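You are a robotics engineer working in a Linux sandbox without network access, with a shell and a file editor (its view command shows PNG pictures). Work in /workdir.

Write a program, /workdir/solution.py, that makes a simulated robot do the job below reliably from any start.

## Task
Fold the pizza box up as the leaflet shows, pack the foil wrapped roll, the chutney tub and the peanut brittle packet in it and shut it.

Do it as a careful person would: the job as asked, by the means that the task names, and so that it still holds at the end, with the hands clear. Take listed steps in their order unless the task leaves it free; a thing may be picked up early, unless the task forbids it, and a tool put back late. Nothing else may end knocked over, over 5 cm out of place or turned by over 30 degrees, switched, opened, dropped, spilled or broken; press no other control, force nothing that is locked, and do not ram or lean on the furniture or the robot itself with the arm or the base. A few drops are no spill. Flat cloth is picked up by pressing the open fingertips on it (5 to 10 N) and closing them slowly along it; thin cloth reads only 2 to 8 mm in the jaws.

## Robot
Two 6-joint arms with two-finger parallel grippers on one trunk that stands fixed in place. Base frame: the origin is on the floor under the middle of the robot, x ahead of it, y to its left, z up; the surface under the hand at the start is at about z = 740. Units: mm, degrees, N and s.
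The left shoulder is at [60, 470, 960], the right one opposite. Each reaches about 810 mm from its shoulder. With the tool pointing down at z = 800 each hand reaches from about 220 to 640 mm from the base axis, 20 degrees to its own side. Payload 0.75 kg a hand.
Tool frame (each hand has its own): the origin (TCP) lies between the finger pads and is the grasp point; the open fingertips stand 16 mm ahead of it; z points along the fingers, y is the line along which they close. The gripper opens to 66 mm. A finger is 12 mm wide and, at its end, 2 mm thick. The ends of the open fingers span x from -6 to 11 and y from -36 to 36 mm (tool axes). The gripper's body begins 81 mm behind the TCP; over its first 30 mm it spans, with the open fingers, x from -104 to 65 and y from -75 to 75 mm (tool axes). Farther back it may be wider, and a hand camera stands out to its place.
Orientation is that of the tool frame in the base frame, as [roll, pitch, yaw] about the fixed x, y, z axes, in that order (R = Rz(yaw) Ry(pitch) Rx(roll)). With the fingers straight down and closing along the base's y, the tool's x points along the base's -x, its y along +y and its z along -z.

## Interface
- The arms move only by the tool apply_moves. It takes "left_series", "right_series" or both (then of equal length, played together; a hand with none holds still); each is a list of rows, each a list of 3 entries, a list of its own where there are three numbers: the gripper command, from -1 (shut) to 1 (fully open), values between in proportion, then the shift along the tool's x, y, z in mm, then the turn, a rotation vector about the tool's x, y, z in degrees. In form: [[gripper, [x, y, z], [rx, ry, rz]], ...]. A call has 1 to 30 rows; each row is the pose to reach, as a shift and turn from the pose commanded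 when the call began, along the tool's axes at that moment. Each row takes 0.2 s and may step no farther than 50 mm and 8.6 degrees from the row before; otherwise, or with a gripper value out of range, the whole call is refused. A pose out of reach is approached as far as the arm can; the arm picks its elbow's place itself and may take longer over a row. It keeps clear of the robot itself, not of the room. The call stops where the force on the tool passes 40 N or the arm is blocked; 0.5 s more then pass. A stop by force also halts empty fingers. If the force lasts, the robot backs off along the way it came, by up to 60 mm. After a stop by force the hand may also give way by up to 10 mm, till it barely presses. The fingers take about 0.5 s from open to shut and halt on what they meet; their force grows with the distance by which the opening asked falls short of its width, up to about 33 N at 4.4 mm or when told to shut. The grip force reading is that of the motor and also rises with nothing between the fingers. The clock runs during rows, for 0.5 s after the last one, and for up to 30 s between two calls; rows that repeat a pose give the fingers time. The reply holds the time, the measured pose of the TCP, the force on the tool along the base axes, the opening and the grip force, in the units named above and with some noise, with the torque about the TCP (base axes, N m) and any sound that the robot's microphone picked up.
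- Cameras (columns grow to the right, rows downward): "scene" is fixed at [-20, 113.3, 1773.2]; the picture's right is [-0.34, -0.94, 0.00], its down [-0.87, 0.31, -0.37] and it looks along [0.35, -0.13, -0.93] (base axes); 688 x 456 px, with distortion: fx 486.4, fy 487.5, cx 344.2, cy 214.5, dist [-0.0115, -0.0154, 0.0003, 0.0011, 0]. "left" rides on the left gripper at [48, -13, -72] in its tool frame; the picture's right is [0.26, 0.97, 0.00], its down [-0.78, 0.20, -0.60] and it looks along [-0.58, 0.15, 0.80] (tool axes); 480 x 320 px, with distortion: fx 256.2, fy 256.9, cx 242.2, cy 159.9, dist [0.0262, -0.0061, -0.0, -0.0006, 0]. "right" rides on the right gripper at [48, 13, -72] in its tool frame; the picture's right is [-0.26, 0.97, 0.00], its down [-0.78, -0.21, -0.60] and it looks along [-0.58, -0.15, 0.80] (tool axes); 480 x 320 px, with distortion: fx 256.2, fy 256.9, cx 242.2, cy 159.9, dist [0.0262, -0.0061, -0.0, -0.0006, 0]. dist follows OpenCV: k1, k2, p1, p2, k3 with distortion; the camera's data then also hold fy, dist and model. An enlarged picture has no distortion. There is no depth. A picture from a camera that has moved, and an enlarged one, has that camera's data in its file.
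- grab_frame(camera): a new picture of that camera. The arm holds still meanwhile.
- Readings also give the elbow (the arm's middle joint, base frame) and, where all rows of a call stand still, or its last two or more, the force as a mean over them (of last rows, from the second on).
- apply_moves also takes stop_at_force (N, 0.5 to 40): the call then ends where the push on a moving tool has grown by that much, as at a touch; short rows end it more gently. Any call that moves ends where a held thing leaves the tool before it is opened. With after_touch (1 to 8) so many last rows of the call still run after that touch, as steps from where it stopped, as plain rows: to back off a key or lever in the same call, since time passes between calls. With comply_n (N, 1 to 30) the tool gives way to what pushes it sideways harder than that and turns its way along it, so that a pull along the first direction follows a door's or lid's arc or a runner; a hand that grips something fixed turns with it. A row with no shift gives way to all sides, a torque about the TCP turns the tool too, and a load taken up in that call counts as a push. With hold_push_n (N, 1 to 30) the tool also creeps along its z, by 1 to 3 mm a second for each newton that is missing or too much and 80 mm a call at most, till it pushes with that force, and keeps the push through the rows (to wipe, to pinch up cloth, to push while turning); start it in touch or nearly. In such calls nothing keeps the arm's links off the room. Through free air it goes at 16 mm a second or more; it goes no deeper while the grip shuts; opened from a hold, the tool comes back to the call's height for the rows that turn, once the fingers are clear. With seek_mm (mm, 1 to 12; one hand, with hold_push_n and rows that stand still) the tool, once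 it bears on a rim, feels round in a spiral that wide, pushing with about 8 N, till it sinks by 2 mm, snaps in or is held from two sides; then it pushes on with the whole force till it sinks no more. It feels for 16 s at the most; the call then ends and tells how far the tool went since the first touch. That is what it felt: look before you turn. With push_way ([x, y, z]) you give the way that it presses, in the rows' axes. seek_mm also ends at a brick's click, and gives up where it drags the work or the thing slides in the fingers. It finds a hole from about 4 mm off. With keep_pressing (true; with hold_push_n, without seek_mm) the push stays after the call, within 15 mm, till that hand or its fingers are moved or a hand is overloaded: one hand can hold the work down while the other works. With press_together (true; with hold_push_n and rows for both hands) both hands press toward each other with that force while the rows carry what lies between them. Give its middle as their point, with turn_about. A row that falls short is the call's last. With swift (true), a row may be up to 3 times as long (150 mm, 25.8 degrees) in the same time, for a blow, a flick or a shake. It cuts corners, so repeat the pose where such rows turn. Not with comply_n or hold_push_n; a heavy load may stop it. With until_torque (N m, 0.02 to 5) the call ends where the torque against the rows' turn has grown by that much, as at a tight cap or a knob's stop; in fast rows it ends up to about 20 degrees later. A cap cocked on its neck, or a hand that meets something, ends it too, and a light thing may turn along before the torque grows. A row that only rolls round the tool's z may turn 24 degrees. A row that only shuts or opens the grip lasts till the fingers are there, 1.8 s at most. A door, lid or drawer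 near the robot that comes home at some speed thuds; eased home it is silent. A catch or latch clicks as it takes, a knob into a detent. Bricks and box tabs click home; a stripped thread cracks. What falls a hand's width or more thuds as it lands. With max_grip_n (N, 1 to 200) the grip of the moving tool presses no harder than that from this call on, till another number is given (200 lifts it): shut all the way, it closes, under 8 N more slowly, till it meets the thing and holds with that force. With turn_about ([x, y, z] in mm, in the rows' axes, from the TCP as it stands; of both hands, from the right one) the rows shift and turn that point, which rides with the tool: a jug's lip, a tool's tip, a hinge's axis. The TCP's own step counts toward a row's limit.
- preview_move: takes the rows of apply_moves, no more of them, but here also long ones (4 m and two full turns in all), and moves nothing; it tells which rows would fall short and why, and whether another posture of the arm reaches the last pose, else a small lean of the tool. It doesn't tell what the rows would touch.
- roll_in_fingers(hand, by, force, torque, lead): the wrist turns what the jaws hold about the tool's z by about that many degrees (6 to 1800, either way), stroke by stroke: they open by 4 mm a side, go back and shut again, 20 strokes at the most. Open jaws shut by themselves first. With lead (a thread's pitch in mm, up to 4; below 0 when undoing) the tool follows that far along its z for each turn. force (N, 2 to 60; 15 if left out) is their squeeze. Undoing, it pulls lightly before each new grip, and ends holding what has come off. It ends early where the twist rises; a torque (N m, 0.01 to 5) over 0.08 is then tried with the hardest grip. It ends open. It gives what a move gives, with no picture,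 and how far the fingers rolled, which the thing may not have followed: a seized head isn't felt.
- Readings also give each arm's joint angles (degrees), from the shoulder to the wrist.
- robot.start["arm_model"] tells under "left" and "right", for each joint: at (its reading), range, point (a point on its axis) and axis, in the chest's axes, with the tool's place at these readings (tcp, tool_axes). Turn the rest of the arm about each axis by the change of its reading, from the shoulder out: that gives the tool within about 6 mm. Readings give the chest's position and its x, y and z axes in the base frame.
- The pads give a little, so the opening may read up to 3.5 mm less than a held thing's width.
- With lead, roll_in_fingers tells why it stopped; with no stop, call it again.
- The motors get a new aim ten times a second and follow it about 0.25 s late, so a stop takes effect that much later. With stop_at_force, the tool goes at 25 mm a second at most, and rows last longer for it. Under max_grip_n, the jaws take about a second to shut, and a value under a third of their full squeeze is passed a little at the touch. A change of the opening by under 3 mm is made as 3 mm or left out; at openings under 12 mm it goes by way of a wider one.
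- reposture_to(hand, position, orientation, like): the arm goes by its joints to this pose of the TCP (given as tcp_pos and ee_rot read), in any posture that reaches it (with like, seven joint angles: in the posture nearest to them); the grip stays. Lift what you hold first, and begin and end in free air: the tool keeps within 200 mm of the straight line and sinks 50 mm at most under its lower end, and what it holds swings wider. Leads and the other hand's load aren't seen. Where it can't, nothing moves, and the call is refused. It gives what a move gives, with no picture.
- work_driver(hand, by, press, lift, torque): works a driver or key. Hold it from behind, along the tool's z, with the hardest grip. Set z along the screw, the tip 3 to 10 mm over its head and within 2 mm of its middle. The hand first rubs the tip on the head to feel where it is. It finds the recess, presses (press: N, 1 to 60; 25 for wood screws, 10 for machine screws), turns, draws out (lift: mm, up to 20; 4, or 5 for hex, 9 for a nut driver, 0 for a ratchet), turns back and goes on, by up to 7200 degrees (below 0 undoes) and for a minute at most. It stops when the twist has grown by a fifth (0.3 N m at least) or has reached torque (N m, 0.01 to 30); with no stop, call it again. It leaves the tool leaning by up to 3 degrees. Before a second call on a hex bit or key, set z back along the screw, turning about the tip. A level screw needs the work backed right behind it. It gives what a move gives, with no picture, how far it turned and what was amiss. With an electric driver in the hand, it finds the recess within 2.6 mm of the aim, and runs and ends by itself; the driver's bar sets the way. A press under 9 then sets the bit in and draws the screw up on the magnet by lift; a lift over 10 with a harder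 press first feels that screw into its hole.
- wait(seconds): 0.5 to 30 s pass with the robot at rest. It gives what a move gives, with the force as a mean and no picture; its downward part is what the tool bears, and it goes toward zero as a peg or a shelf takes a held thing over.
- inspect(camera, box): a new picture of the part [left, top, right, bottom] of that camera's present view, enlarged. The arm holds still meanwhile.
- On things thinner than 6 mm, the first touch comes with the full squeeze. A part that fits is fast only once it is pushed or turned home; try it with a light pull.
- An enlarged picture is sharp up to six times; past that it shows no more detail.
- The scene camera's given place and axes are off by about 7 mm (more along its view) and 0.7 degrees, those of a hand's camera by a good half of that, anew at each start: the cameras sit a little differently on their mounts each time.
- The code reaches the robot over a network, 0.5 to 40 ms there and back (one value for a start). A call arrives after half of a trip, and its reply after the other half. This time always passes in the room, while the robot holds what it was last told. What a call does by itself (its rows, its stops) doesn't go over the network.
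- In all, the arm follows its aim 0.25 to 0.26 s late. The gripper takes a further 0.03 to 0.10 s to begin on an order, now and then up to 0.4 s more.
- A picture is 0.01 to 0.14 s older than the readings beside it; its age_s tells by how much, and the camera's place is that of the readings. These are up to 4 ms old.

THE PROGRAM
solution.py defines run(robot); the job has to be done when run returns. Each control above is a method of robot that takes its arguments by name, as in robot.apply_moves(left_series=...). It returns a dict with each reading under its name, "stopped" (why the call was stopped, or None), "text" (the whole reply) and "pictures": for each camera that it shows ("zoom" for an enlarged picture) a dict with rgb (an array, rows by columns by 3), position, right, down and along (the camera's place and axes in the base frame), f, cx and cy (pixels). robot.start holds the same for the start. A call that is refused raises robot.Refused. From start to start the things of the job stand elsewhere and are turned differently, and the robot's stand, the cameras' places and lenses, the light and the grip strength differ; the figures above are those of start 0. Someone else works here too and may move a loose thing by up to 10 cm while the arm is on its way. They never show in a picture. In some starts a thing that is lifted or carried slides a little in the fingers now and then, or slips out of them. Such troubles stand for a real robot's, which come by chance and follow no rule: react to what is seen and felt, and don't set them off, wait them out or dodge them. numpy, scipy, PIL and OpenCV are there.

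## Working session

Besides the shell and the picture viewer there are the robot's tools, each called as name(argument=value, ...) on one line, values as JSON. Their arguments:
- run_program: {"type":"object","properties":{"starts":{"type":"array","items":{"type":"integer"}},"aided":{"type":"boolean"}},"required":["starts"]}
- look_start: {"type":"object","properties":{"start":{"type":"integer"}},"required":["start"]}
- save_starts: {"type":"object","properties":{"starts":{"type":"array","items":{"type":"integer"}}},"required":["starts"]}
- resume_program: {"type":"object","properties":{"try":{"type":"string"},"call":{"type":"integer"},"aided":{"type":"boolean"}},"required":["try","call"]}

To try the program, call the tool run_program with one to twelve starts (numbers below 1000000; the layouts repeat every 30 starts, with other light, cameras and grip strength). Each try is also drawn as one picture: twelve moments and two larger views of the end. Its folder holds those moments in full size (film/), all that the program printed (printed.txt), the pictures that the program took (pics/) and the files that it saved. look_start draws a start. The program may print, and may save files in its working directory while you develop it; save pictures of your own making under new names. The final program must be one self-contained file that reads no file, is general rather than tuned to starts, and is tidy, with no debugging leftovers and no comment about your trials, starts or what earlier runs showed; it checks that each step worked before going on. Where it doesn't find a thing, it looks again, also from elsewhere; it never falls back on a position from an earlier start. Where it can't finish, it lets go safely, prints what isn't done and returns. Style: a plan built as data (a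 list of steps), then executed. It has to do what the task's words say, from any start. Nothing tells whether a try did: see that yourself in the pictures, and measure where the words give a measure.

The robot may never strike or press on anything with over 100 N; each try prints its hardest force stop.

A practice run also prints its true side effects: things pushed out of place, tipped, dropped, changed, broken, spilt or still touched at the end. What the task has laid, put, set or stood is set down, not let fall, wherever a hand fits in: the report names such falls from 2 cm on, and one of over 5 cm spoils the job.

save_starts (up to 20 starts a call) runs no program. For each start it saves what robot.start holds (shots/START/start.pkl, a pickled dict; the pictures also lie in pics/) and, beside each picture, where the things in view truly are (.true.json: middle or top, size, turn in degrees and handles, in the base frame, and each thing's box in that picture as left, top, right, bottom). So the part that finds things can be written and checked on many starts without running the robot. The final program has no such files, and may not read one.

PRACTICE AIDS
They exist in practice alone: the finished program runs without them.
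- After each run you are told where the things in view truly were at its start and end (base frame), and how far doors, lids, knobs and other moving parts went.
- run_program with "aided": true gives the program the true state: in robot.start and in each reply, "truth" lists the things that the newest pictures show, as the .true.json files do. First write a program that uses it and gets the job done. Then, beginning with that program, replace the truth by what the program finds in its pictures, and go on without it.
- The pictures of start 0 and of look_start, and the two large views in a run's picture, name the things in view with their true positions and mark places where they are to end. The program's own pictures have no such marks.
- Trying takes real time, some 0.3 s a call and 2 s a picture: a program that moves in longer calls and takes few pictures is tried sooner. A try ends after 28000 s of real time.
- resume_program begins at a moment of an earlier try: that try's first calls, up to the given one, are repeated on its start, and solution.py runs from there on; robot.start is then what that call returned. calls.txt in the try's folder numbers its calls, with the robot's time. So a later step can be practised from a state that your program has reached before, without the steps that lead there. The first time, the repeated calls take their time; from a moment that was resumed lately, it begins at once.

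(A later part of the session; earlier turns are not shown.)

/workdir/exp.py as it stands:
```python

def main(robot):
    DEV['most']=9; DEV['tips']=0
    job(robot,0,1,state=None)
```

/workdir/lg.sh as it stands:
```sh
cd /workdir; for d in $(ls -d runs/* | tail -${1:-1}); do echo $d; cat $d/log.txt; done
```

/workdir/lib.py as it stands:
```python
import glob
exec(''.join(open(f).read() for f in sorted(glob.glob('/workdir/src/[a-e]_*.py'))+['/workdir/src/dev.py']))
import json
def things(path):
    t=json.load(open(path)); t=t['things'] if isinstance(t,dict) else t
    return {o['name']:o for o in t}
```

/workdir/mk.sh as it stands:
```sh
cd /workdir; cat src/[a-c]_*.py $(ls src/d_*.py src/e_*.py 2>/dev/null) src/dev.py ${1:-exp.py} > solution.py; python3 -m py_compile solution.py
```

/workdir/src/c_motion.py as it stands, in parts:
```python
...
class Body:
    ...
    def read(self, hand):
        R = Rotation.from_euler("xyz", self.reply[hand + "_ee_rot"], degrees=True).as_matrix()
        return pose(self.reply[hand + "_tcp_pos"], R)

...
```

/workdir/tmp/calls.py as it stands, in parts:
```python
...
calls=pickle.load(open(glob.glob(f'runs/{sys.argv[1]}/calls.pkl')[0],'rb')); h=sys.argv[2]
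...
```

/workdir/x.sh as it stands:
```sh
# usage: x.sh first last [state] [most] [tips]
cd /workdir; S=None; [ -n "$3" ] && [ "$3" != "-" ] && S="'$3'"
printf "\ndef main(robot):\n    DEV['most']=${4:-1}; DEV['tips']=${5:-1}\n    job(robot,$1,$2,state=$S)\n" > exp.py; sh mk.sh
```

run_program(starts=[108,29], aided=true)

```text
start 108: the program ran to its end; ended at 52 s after 26 calls; force stops 0; side effects: none; picture: runs/113_start108/film.png
truly, at the start (base frame, mm): pizza box middle [249.0, -238.0, 741.0], turned 170.0 degrees; foil wrapped roll middle [535.0, 38.0, 752.0], turned 145.0 degrees; pizza box inside top [249.0, -240.0, 743.0], turned 170.0 degrees; chutney tub middle [449.0, -65.0, 752.0], turned -12.0 degrees; peanut brittle packet middle [262.0, 76.0, 749.0], turned -91.0 degrees; pizza box left back ear middle [335.0, -367.0, 741.0], turned to 0.0 degrees (shut 90.0, open 0.0); pizza box left side middle [354.0, -257.0, 741.0], turned to -0.0 degrees (shut 90.0, open 0.0); pizza box left lid wing middle [305.0, -474.0, 741.0], turned to 0.0 degrees (shut 90.0, open 0.0); pizza box back wall middle [229.0, -349.0, 741.0], turned to -0.0 degrees (shut 90.0, open 0.0); leaflet middle [661.0, -312.0, 873.0], turned -73.0 degrees; pizza box lid middle [211.0, -454.0, 741.0], turned to 0.0 degrees (shut 90.0, open 0.0); pizza box left front ear middle [374.0, -146.0, 741.0], turned to -0.0 degrees (shut 90.0, open 0.0); pizza box front wall middle [269.0, -128.0, 741.0], turned to -0.0 degrees (shut 90.0, open 0.0); pan support middle [427.0, 945.0, 769.0], turned -80.0 degrees; pizza box lid flap middle [193.0, -555.0, 741.0], turned to 0.0 degrees (shut 90.0, open 0.0); pizza box wall top middle [274.0, -99.0, 741.0],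 turned to -0.0 degrees (shut 90.0, open 0.0)
truly, at the end (base frame, mm): pizza box middle [249.0, -238.0, 741.0], turned 170.0 degrees; foil wrapped roll middle [535.0, 38.0, 752.0], turned 145.0 degrees; pizza box inside top [249.0, -240.0, 743.0], turned 170.0 degrees; chutney tub middle [449.0, -65.0, 752.0], turned -12.0 degrees; peanut brittle packet middle [262.0, 76.0, 749.0], turned -91.0 degrees; pizza box lid flap middle [193.0, -555.0, 741.0], turned to 0.0 degrees (shut 90.0, open 0.0); pizza box lid middle [211.0, -454.0, 741.0], turned to 0.0 degrees (shut 90.0, open 0.0); pizza box left lid wing middle [305.0, -474.0, 741.0], turned to 0.0 degrees (shut 90.0, open 0.0)
truly, parts that move: pizza box left back ear turns from 90 (shut) to 0 (open) degrees: 0 at the start, 0 to 0 on the way, 0 at the end; pizza box left side turns from 90 (shut) to 0 (open) degrees: -0 at the start, -0 to -0 on the way, -0 at the end; pizza box left lid wing turns from 90 (shut) to 0 (open) degrees: 0 at the start, 0 to 0 on the way, 0 at the end; pizza box back wall turns from 90 (shut) to 0 (open) degrees: -0 at the start, -0 to -0 on the way, -0 at the end; pizza box lid turns from 90 (shut) to 0 (open) degrees: 0 at the start, 0 to 0 on the way, 0 at the end; pizza box left front ear turns from 90 (shut) to 0 (open) degrees: -0 at the start, -0 to -0 on the way, -0 at the end; pizza box front wall turns from 90 (shut) to 0 (open) degrees: -0 at the start, -0 to -0 on the way, -0 at the end; pizza box lid flap turns from 90 (shut) to 0 (open) degrees: 0 at the start, 0 to 0 on the way, 0 at the end

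start 29: the program ran to its end; ended at 51 s after 26 calls; force stops 0; side effects: none; picture: runs/113_start29/film.png
truly, at the start (base frame, mm): pizza box middle [294.0, -30.0, 741.0], turned -149.0 degrees; foil wrapped roll middle [474.0, 162.0, 752.0], turned -54.0 degrees; pizza box inside top [295.0, -31.0, 743.0], turned -149.0 degrees; peanut brittle packet middle [353.0, 382.0, 749.0], turned -144.0 degrees; pizza box left side middle [386.0, 25.0, 741.0], turned to -0.0 degrees (shut 90.0, open 0.0); pizza box back wall middle [351.0, -127.0, 741.0], turned to -0.0 degrees (shut 90.0, open 0.0); pizza box left back ear middle [443.0, -72.0, 741.0], turned to 0.0 degrees (shut 90.0, open 0.0); pizza box front wall middle [237.0, 67.0, 741.0], turned to -0.0 degrees (shut 90.0, open 0.0); pizza box left front ear middle [329.0, 121.0, 741.0], turned to -0.0 degrees (shut 90.0, open 0.0); pizza box right side middle [201.0, -84.0, 741.0], turned to -0.0 degrees (shut 90.0, open 0.0); pizza box wall top middle [222.0, 92.0, 741.0], turned to -0.0 degrees (shut 90.0, open 0.0); pizza box right back ear middle [259.0, -181.0, 741.0], turned to 0.0 degrees (shut 90.0, open 0.0); pizza box inner wall middle [207.0, 116.0, 741.0], turned to -0.0 degrees (shut 90.0, open 0.0); pizza box lid middle [405.0, -219.0, 741.0], turned to 0.0 degrees (shut 90.0, open 0.0); pizza box left lid wing middle [490.0, -172.0, 741.0], turned to 0.0 degrees (shut 90.0, open 0.0); pizza box right lid wing middle [324.0, -271.0, 741.0], turned to 0.0 degrees (shut 90.0, open 0.0)
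truly, at the end (base frame, mm): pizza box middle [294.0, -30.0, 741.0], turned -149.0 degrees; foil wrapped roll middle [474.0, 162.0, 752.0], turned -54.0 degrees; pizza box inside top [295.0, -31.0, 743.0], turned -149.0 degrees; chutney tub middle [312.0, 227.0, 752.0], turned 164.0 degrees; peanut brittle packet middle [353.0, 382.0, 749.0], turned -144.0 degrees; pizza box right lid wing middle [324.0, -271.0, 741.0], turned to 0.0 degrees (shut 90.0, open 0.0); pizza box lid flap middle [457.0, -307.0, 741.0], turned to 0.0 degrees (shut 90.0, open 0.0)
truly, parts that move: pizza box left side turns from 90 (shut) to 0 (open) degrees: -0 at the start, -0 to -0 on the way, -0 at the end; pizza box back wall turns from 90 (shut) to 0 (open) degrees: -0 at the start, -0 to -0 on the way, -0 at the end; pizza box left back ear turns from 90 (shut) to 0 (open) degrees: 0 at the start, 0 to 0 on the way, 0 at the end; pizza box front wall turns from 90 (shut) to 0 (open) degrees: -0 at the start, -0 to -0 on the way, -0 at the end; pizza box left front ear turns from 90 (shut) to 0 (open) degrees: -0 at the start, -0 to -0 on the way, -0 at the end; pizza box right side turns from 90 (shut) to 0 (open) degrees: -0 at the start, -0 to -0 on the way, -0 at the end; pizza box wall top turns from 90 (shut) to 0 (open) degrees: -0 at the start, -0 to -0 on the way, -0 at the end; pizza box right back ear turns from 90 (shut) to 0 (open) degrees: 0 at the start, 0 to 0 on the way, 0 at the end
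```

```bash
cd /workdir && sh lg.sh 2; python3 -c "
import cv2,numpy as np,glob
a=[cv2.imread(sorted(glob.glob('runs/113_start%d/pics/*_scene.png'%n))[-1]) for n in (108,29)]
cv2.imwrite('tmp/v.png',np.hstack(a))"
```

```text
runs/113_start108
== 0.1 find the blank (call 2, 2s)
5 look 100 240,-245,-10 e-9,-7,0
== 1.1 check the arms against the cameras (call 5, 7s)
8 cal l 0.99 f0.86 -13,191,230 d [-12.8 -17.6  -1.3]
11 cal l 1.00 f0.92 44,233,88 d [ 0.1  3.8 -0.9]
14 cal l 0.96 f0.99 14,140,91 d [0.9 0.4 0.6]
18 cal r 0.98 f0.97 88,-163,95 d [ 1.3 -4.9  1.2]
21 cal r 1.00 f0.91 119,-216,88 d [ 1.7  0.5 -0.6]
24 cal r 0.82 f0.99 66,-143,93 d [-0.4  0.1 -0.5]
26 look 99 252,-240,-11 e3,-2,-1
DONE call 26
END sim 52.2 real 26 cpu 3
runs/113_start29
== 0.1 find the blank (call 2, 2s)
5 look 100 292,-27,30 e-2,3,-1
== 1.1 check the arms against the cameras (call 5, 7s)
8 cal l 0.85 f0.99 82,111,92 d [-2.7  0.8 -2.7]
11 cal l 1.00 f0.93 131,156,89 d [-0.  -1.2  0.6]
14 cal l 0.99 f0.99 53,108,94 d [ 0.1 -0.1 -0. ]
18 cal r 1.00 f1.00 -28,-154,96 d [6.1 4.2 1. ]
21 cal r 0.99 f0.99 -52,-226,86 d [-2.2 -0.7 -3.5]
24 cal r 0.90 f1.00 -43,-134,94 d [0.  0.8 0.1]
26 look 99 304,-28,31 e10,2,-0
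DONE call 26
END sim 51.5 real 27 cpu 3
```

View /workdir/tmp/v.png

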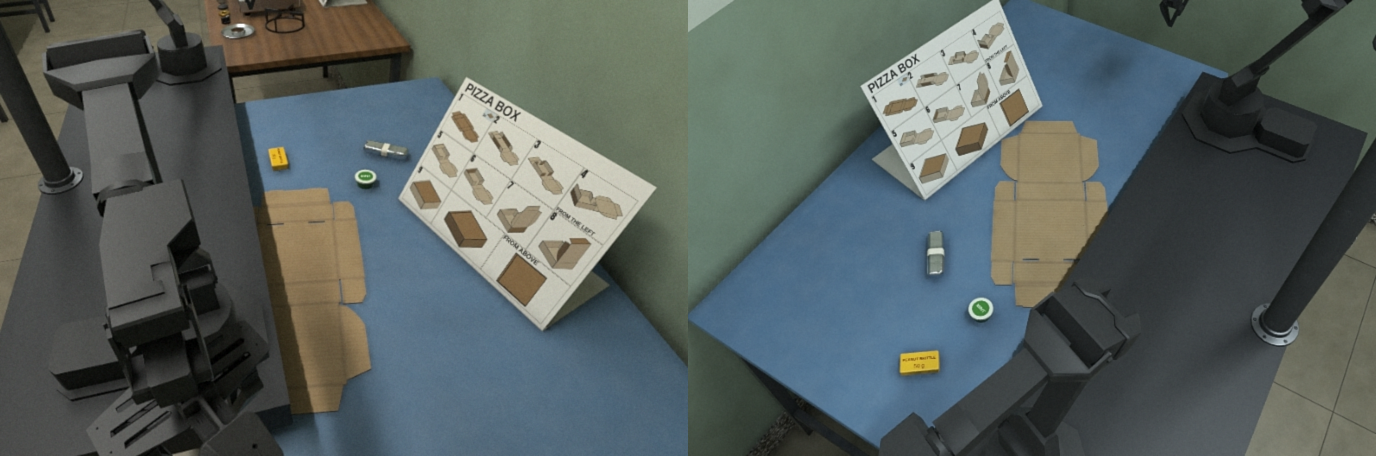

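```bash
cd /workdir && sh x.sh 0 5 - 9 1; cat tmp/calls.py
```

```text
import sys; sys.path.insert(0,'/workdir')
from lib import *
calls=pickle.load(open(glob.glob(f'runs/{sys.argv[1]}/calls.pkl')[0],'rb')); h=sys.argv[2]
for n in range(int(sys.argv[3]),int(sys.argv[4])+1):
    name,kw,r=calls[n-1]
    if h+'_tcp_pos' in r: print(n,name[:5],len(kw.get(h+'_series',[])),r[h+'_tcp_pos'],r[h+'_ee_rot'],'F',r[h+'_contact_force'],'w',r[h+'_grip_width'],r[h+'_grip_force'],(r.get('stopped') or '')[:30])
```

run_program(starts=[103,109,110], aided=true)

```text
start 103: the program ran to its end; ended at 220 s after 103 calls; force stops 1, the hardest at 40 N; side effects: none; picture: runs/114_start103/film.png
truly, at the start (base frame, mm): pizza box middle [279.0, -182.0, 741.0], turned -154.0 degrees; foil wrapped roll middle [420.0, 125.0, 752.0], turned -85.0 degrees; pizza box inside top [280.0, -184.0, 743.0], turned -154.0 degrees; chutney tub middle [400.0, 248.0, 752.0], turned 36.0 degrees; peanut brittle packet middle [286.0, 116.0, 749.0], turned -137.0 degrees; pizza box left side middle [376.0, -135.0, 741.0], turned to -0.0 degrees (shut 90.0, open 0.0); pizza box left front ear middle [326.0, -34.0, 741.0], turned to -0.0 degrees (shut 90.0, open 0.0); pizza box front wall middle [230.0, -82.0, 741.0], turned to -0.0 degrees (shut 90.0, open 0.0); pizza box wall top middle [217.0, -56.0, 741.0], turned to -0.0 degrees (shut 90.0, open 0.0); pizza box inner wall middle [205.0, -30.0, 741.0], turned to -0.0 degrees (shut 90.0, open 0.0); pizza box left back ear middle [425.0, -236.0, 741.0], turned to 0.0 degrees (shut 90.0, open 0.0); pizza box back wall middle [329.0, -283.0, 741.0], turned to -0.0 degrees (shut 90.0, open 0.0); pizza box right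 side middle [183.0, -230.0, 741.0], turned to 0.0 degrees (shut 90.0, open 0.0); pizza box right back ear middle [233.0, -330.0, 741.0], turned to 0.0 degrees (shut 90.0, open 0.0); pizza box left lid wing middle [464.0, -340.0, 741.0], turned to 0.0 degrees (shut 90.0, open 0.0); pizza box lid middle [376.0, -379.0, 741.0], turned to 0.0 degrees (shut 90.0, open 0.0)
truly, at the end (base frame, mm): pizza box middle [387.0, -71.0, 741.0], turned -178.0 degrees; foil wrapped roll middle [503.0, 213.0, 752.0], turned -179.0 degrees; pizza box inside top [387.0, -72.0, 743.0], turned -178.0 degrees; chutney tub middle [400.0, 248.0, 752.0], turned 36.0 degrees; peanut brittle packet middle [290.0, 216.0, 749.0], turned -179.0 degrees; pizza box lid flap middle [400.0, -392.0, 742.0], turned to 0.0 degrees (shut 90.0, open 0.0); pizza box right lid wing middle [300.0, -297.0, 742.0], turned to 0.2 degrees (shut 90.0, open 0.0); pizza box lid middle [396.0, -290.0, 742.0], turned to -0.0 degrees (shut 90.0, open 0.0); leaflet middle [615.0, -353.0, 873.0], turned -90.0 degrees; pizza box left lid wing middle [493.0, -289.0, 742.0], turned to 0.1 degrees (shut 90.0, open 0.0); pizza box right back ear middle [285.0, -187.0, 742.0], turned to 0.4 degrees (shut 90.0, open 0.0)
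truly, parts that move: pizza box left side turns from 90 (shut) to 0 (open) degrees: -0 at the start, -0 to 0.5 on the way, 0.5 at the end; pizza box left front ear turns from 90 (shut) to 0 (open) degrees: -0 at the start, -0 to -0 on the way, -0 at the end; pizza box front wall turns from 90 (shut) to 0 (open) degrees: -0 at the start, -0 to 0.2 on the way, 0 at the end; pizza box wall top turns from 90 (shut) to 0 (open) degrees: -0 at the start, -0 to -0 on the way, 0 at the end; pizza box inner wall turns from 90 (shut) to 0 (open) degrees: -0 at the start, -0 to -0 on the way, 0 at the end; pizza box left back ear turns from 90 (shut) to 0 (open) degrees: 0 at the start, 0 to 0.4 on the way, 0.4 at the end; pizza box back wall turns from 90 (shut) to 0 (open) degrees: -0 at the start, -0 to 0.1 on the way, 0 at the end; pizza box right side turns from 90 (shut) to 0 (open) degrees: 0 at the start, 0 to 0.4 on the way, 0.4 at the end

start 109: the program ran to its end; ended at 212 s after 112 calls; force stops 0; side effects: none; picture: runs/114_start109/film.png
truly, at the start (base frame, mm): pizza box middle [368.0, -287.0, 741.0], turned 170.0 degrees; foil wrapped roll middle [445.0, 5.0, 752.0], turned -2.0 degrees; pizza box inside top [368.0, -289.0, 743.0], turned 170.0 degrees; chutney tub middle [433.0, 195.0, 752.0], turned 159.0 degrees; peanut brittle packet middle [304.0, 11.0, 749.0], turned -35.0 degrees; pizza box back wall middle [348.0, -397.0, 741.0], turned to -0.0 degrees (shut 90.0, open 0.0); pizza box left back ear middle [454.0, -416.0, 741.0], turned to 0.0 degrees (shut 90.0, open 0.0); pizza box left side middle [473.0, -306.0, 741.0], turned to -0.0 degrees (shut 90.0, open 0.0); pizza box right back ear middle [243.0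, -378.0, 741.0], turned to 0.0 degrees (shut 90.0, open 0.0); pizza box right side middle [262.0, -268.0, 741.0], turned to -0.0 degrees (shut 90.0, open 0.0); pizza box lid middle [329.0, -503.0, 741.0], turned to 0.0 degrees (shut 90.0, open 0.0); pizza box left lid wing middle [424.0, -523.0, 741.0], turned to 0.0 degrees (shut 90.0, open 0.0); pizza box front wall middle [388.0, -176.0, 741.0], turned to -0.0 degrees (shut 90.0, open 0.0); pizza box right lid wing middle [233.0, -489.0, 741.0], turned to 0.0 degrees (shut 90.0, open 0.0); pizza box inner wall middle [398.0, -120.0, 741.0], turned to -0.0 degrees (shut 90.0, open 0.0); pizza box left front ear middle [493.0, -195.0, 741.0], turned to -0.0 degrees (shut 90.0, open 0.0)
truly, at the end (base frame, mm): pizza box middle [377.0, -68.0, 741.0], turned 178.0 degrees; foil wrapped roll middle [333.0, 211.0, 752.0], turned 0.0 degrees; pizza box inside top [377.0, -70.0, 743.0], turned 178.0 degrees; chutney tub middle [452.0, 218.0, 752.0], turned 161.0 degrees; peanut brittle packet middle [536.0, 214.0, 749.0], turned 4.0 degrees; pizza box lid flap middle [366.0, -390.0, 741.0], turned to 0.0 degrees (shut 90.0, open 0.0); pizza box right lid wing middle [273.0, -288.0, 742.0], turned to 0.2 degrees (shut 90.0, open 0.0); pizza box lid middle [370.0, -288.0, 742.0], turned to -0.0 degrees (shut 90.0, open 0.0); pizza box left lid wing middle [467.0, -294.0, 742.0], turned to 0.1 degrees (shut 90.0, open 0.0)
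truly, parts that move: pizza box back wall turns from 90 (shut) to 0 (open) degrees: -0 at the start, -0 to -0 on the way, 0 at the end; pizza box left back ear turns from 90 (shut) to 0 (open) degrees: 0 at the start, 0 to 0.3 on the way, 0.3 at the end; pizza box left side turns from 90 (shut) to 0 (open) degrees: -0 at the start, -0 to 0.2 on the way, 0.2 at the end; pizza box right back ear turns from 90 (shut) to 0 (open) degrees: 0 at the start, 0 to 0.2 on the way, 0.2 at the end; pizza box right side turns from 90 (shut) to 0 (open) degrees: -0 at the start, -0 to 0.3 on the way, 0.3 at the end; pizza box lid turns from 90 (shut) to 0 (open) degrees: 0 at the start, 0 to 0 on the way, -0 at the end; pizza box left lid wing turns from 90 (shut) to 0 (open) degrees: 0 at the start, 0 to 0.1 on the way, 0.1 at the end; pizza box front wall turns from 90 (shut) to 0 (open) degrees: -0 at the start, -0 to 0.1 on the way, 0 at the end

start 110: the program ran to its end; ended at 193 s after 104 calls; force stops 0; side effects: none; picture: runs/114_start110/film.png
truly, at the start (base frame, mm): pizza box middle [410.0, -189.0, 741.0], turned 170.0 degrees; foil wrapped roll middle [364.0, 114.0, 752.0], turned -62.0 degrees; pizza box inside top [410.0, -191.0, 743.0], turned 170.0 degrees; chutney tub middle [270.0, 116.0, 752.0], turned -24.0 degrees; peanut brittle packet middle [470.0, 146.0, 749.0], turned 8.0 degrees; pizza box inner wall middle [440.0, -22.0, 741.0], turned to -0.0 degrees (shut 90.0, open 0.0); pizza box right front ear middle [324.0, -60.0, 741.0], turned to -0.0 degrees (shut 90.0, open 0.0); pizza box right side middle [305.0, -171.0, 741.0], turned to -0.0 degrees (shut 90.0, open 0.0); pizza box back wall middle [391.0,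 -300.0, 741.0], turned to -0.0 degrees (shut 90.0, open 0.0); pizza box wall top middle [435.0, -50.0, 741.0], turned to -0.0 degrees (shut 90.0, open 0.0); pizza box right back ear middle [286.0, -281.0, 741.0], turned to 0.0 degrees (shut 90.0, open 0.0); pizza box front wall middle [430.0, -78.0, 741.0], turned to -0.0 degrees (shut 90.0, open 0.0); pizza box left side middle [516.0, -208.0, 741.0], turned to -0.0 degrees (shut 90.0, open 0.0); pizza box left back ear middle [496.0, -318.0, 741.0], turned to 0.0 degrees (shut 90.0, open 0.0); pizza box lid middle [373.0, -405.0, 741.0], turned to 0.0 degrees (shut 90.0, open 0.0); pizza box right lid wing middle [277.0, -392.0, 741.0], turned to 0.0 degrees (shut 90.0, open 0.0)
truly, at the end (base frame, mm): pizza box middle [373.0, -74.0, 741.0], turned 179.0 degrees; foil wrapped roll middle [358.0, 208.0, 752.0], turned -1.0 degrees; pizza box inside top [373.0, -76.0, 743.0], turned 179.0 degrees; chutney tub middle [279.0, 292.0, 752.0], turned 21.0 degrees; peanut brittle packet middle [473.0, 211.0, 749.0], turned 0.0 degrees; pizza box lid flap middle [368.0, -396.0, 742.0], turned to 0.0 degrees (shut 90.0, open 0.0); pizza box right lid wing middle [273.0, -295.0, 742.0], turned to 0.2 degrees (shut 90.0, open 0.0); pizza box lid middle [369.0, -293.0, 742.0], turned to -0.0 degrees (shut 90.0, open 0.0); pizza box left lid wing middle [466.0, -298.0, 742.0], turned to 0.1 degrees (shut 90.0, open 0.0)
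truly, parts that move: pizza box inner wall turns from 90 (shut) to 0 (open) degrees: -0 at the start, -0 to -0 on the way, -0 at the end; pizza box right front ear turns from 90 (shut) to 0 (open) degrees: -0 at the start, -0 to -0 on the way, -0 at the end; pizza box right side turns from 90 (shut) to 0 (open) degrees: -0 at the start, -0 to 0.2 on the way, 0.2 at the end; pizza box back wall turns from 90 (shut) to 0 (open) degrees: -0 at the start, -0 to 0.1 on the way, 0 at the end; pizza box wall top turns from 90 (shut) to 0 (open) degrees: -0 at the start, -0 to -0 on the way, 0 at the end; pizza box right back ear turns from 90 (shut) to 0 (open) degrees: 0 at the start, 0 to 0.2 on the way, 0.2 at the end; pizza box front wall turns from 90 (shut) to 0 (open) degrees: -0 at the start, -0 to 0.2 on the way, 0 at the end; pizza box left side turns from 90 (shut) to 0 (open) degrees: -0 at the start, -0 to 0.3 on the way, 0.3 at the end
```

```bash
cd /workdir && sed -n '/^== 5.1/,$p' runs/114_start103/log.txt | cut -c1-170; for n in 109 110 103; do grep -n -i -E "stop|force" runs/112_start$n/calls.txt | grep -v "stop_at" | head -5 | cut -c1-200; done; head -3 runs/112_start109/calls.txt | cut -c1-200
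```

```text
== 5.1 slide the blank into place (call 65, 112s)
68 pin r 64,0,5 -2,0,5 e -1,0,-1 w 65.8 0.0 | 280,-182,741 26 t0 
STOP 71 stopped in row 30 (right hand): the force on the tool passed its limit at 40 N (the readings are from after th
TROUBLE 71 stopped in row 30 (right hand): the force on the tool passed its limit at 40 N (the readings are from after the stop)
74 look 100 314,-105,15 e-6,-3,-0
== 5.2 slide the blank into place (call 74, 148s)
78 pin r 33,0,5 -33,0,5 e 0,0,-1 w 66.0 0.0 | 320,-103,741 15 t0 
82 dragged r 95,8,5 31,23,5 e -3,4,-1 w 66.0 0.2 | 372,-33,741 4 t0 
83 dragged r 95,8,5 31,23,5 e -5,8,-1 w 66.0 0.0 | 
84 dragged r 95,7,5 31,22,6 e -8,11,-1 w 66.0 0.1 | 372,-34,741 4 t0 
85 dragged r 96,6,5 32,21,5 e -9,13,-1 w 65.8 0.1 | 372,-35,741 4 t0 
90 look 99 371,-40,4 e-6,-3,-0
94 pin r 30,1,5 -36,0,5 e -3,1,-1 w 65.8 0.1 | 377,-37,741 4 t0 
95 dragged r 30,-30,5 -36,-27,5 e -4,9,-1 w 66.0 0.0 | 379,-60,741 3 t0 
96 dragged r 29,-34,5 -37,-31,5 e -6,12,-1 w 66.0 0.1 | 379,-64,741 3 t0 
97 dragged r 29,-35,5 -37,-32,5 e -9,14,-1 w 66.0 0.0 | 379,-65,741 3 t0 
98 dragged r 30,-35,5 -36,-33,5 e -11,16,-1 w 66.0 0.1 | 
103 look 100 381,-74,2 e-6,-3,-0
DONE call 103
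END sim 220.0 real 133 cpu 6
1 0.8 s reposture_to
2 1.5 s reposture_to
3 5.4 s apply_moves
```

```bash
cd /workdir && python3 tmp/calls.py 114_start103 right 66 100 | cut -c1-150; python3 - <<'E'
import pickle,glob
for n in (109,110):
    L=open(f'/workdir/runs/112_start{n}/calls.txt').read().split('\n')
    print(n,len(L))
E
```

```text
66 apply 23 [309.6, -174.3, 897.8] [177.9, -18.7, 117.3] F [-6.8, -6.2, 0.6] w 66.0 0.2 
67 apply 5 [308.0, -174.1, 767.8] [178.0, -18.7, 117.7] F [2.2, 1.8, 4.0] w 66.0 0.0 
68 apply 5 [308.3, -174.3, 757.4] [177.9, -18.4, 117.7] F [1.2, 1.0, 8.1] w 65.8 0.0 
69 apply 30 [313.4, -150.4, 758.0] [178.5, -18.5, 113.4] F [-8.0, -8.6, 6.6] w 65.6 0.1 
70 apply 30 [331.6, -135.0, 758.4] [178.0, -18.5, 108.5] F [-6.6, -8.9, 8.7] w 66.0 0.1 
71 apply 30 [356.1, -130.9, 758.1] [177.3, -19.1, 103.2] F [2.7, 2.0, 1.5] w 66.0 0.0 stopped in row 30 (right hand)
72 apply 8 [359.7, -154.1, 822.1] [177.1, -19.0, 103.1] F [8.7, 8.1, -6.4] w 66.0 0.1 
73 apply 27 [274.4, -566.0, 998.9] [-177.8, 1.5, -178.9] F [6.4, -2.8, 1.7] w 66.0 0.1 
75 repos 0 [274.4, -564.2, 998.9] [-177.8, 1.4, -178.8] F [0.6, -0.5, -1.3] w 66.0 0.0 
76 apply 27 [319.4, -107.3, 898.2] [177.5, -19.6, 106.5] F [-6.9, -7.9, 1.8] w 66.0 0.0 
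77 apply 5 [320.2, -105.1, 768.0] [177.5, -19.5, 106.7] F [1.7, 1.9, 4.2] w 66.0 0.1 
78 apply 5 [318.7, -107.0, 758.2] [177.4, -19.3, 107.1] F [6.1, 5.6, 10.6] w 66.0 0.0 
79 apply 30 [345.8, -98.8, 758.4] [177.7, -19.5, 104.3] F [5.0, 10.4, 3.5] w 66.0 0.1 
80 apply 30 [353.0, -95.4, 758.7] [177.1, -19.9, 95.8] F [-3.3, -12.6, 19.8] w 66.0 0.1 
81 apply 30 [374.0, -74.4, 759.0] [177.6, -19.7, 93.2] F [8.3, 10.2, 3.8] w 66.0 0.0 
82 apply 1 [373.8, -74.9, 758.9] [177.4, -20.0, 93.1] F [6.4, 7.8, 6.9] w 66.0 0.2 
83 apply 2 [373.6, -75.0, 758.8] [177.5, -20.2, 93.0] F [2.0, 5.2, 10.7] w 66.0 0.0 
84 apply 2 [374.4, -76.3, 758.8] [177.6, -20.3, 93.2] F [-6.9, -1.6, 10.1] w 66.0 0.1 
85 apply 2 [375.2, -77.3, 758.6] [177.7, -20.2, 93.5] F [-11.7, -5.3, 12.7] w 65.8 0.1 
86 apply 5 [391.4, -87.4, 766.6] [177.0, -20.1, 91.9] F [3.0, 3.3, -7.4] w 66.0 0.1 
87 apply 3 [388.8, -88.2, 845.2] [177.4, -20.0, 91.6] F [-1.1, -0.2, -7.4] w 66.0 0.0 
88 apply 30 [291.8, -555.8, 996.9] [-178.5, 2.1, 178.2] F [7.8, -2.2, 0.9] w 66.0 0.1 
89 apply 1 [279.5, -563.3, 998.6] [-177.8, 1.1, -179.1] F [8.5, -2.8, 1.1] w 66.0 0.0 
91 repos 0 [277.7, -564.5, 999.3] [-177.8, 1.1, -179.1] F [8.0, -2.6, 2.0] w 66.0 0.0 
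92 apply 30 [369.9, -37.5, 899.5] [177.7, -20.1, 95.3] F [-7.8, -9.9, 0.9] w 66.0 0.0 
93 apply 5 [370.9, -40.0, 766.8] [177.5, -20.2, 95.6] F [1.5, 2.8, 3.9] w 66.0 0.0 
94 apply 5 [371.0, -40.8, 759.0] [177.3, -20.0, 96.0] F [-2.5, -2.7, 9.2] w 65.8 0.1 
95 apply 21 [372.6, -70.2, 758.8] [177.3, -20.3, 93.1] F [7.3, 11.0, 6.2] w 66.0 0.0 
96 apply 2 [372.4, -74.9, 758.7] [177.3, -20.6, 93.1] F [5.7, 10.7, 9.6] w 66.0 0.1 
97 apply 2 [372.5, -75.9, 758.7] [177.4, -20.7, 93.1] F [4.3, 11.2, 10.4] w 66.0 0.0 
98 apply 2 [372.7, -76.4, 758.6] [177.4, -20.8, 93.2] F [2.9, 9.2, 11.1] w 66.0 0.1 
99 apply 5 [387.3, -88.6, 764.9] [176.7, -20.3, 92.2] F [7.2, 7.1, -7.9] w 66.0 0.0 
100 apply 3 [382.9, -92.5, 842.0] [177.6, -19.8, 91.9] F [0.7, 0.8, -7.4] w 66.0 0.0 
109 831
110 799
```

```bash
cd /workdir && sh x.sh 0 26 - 9 1
```

```text
(no output)
```

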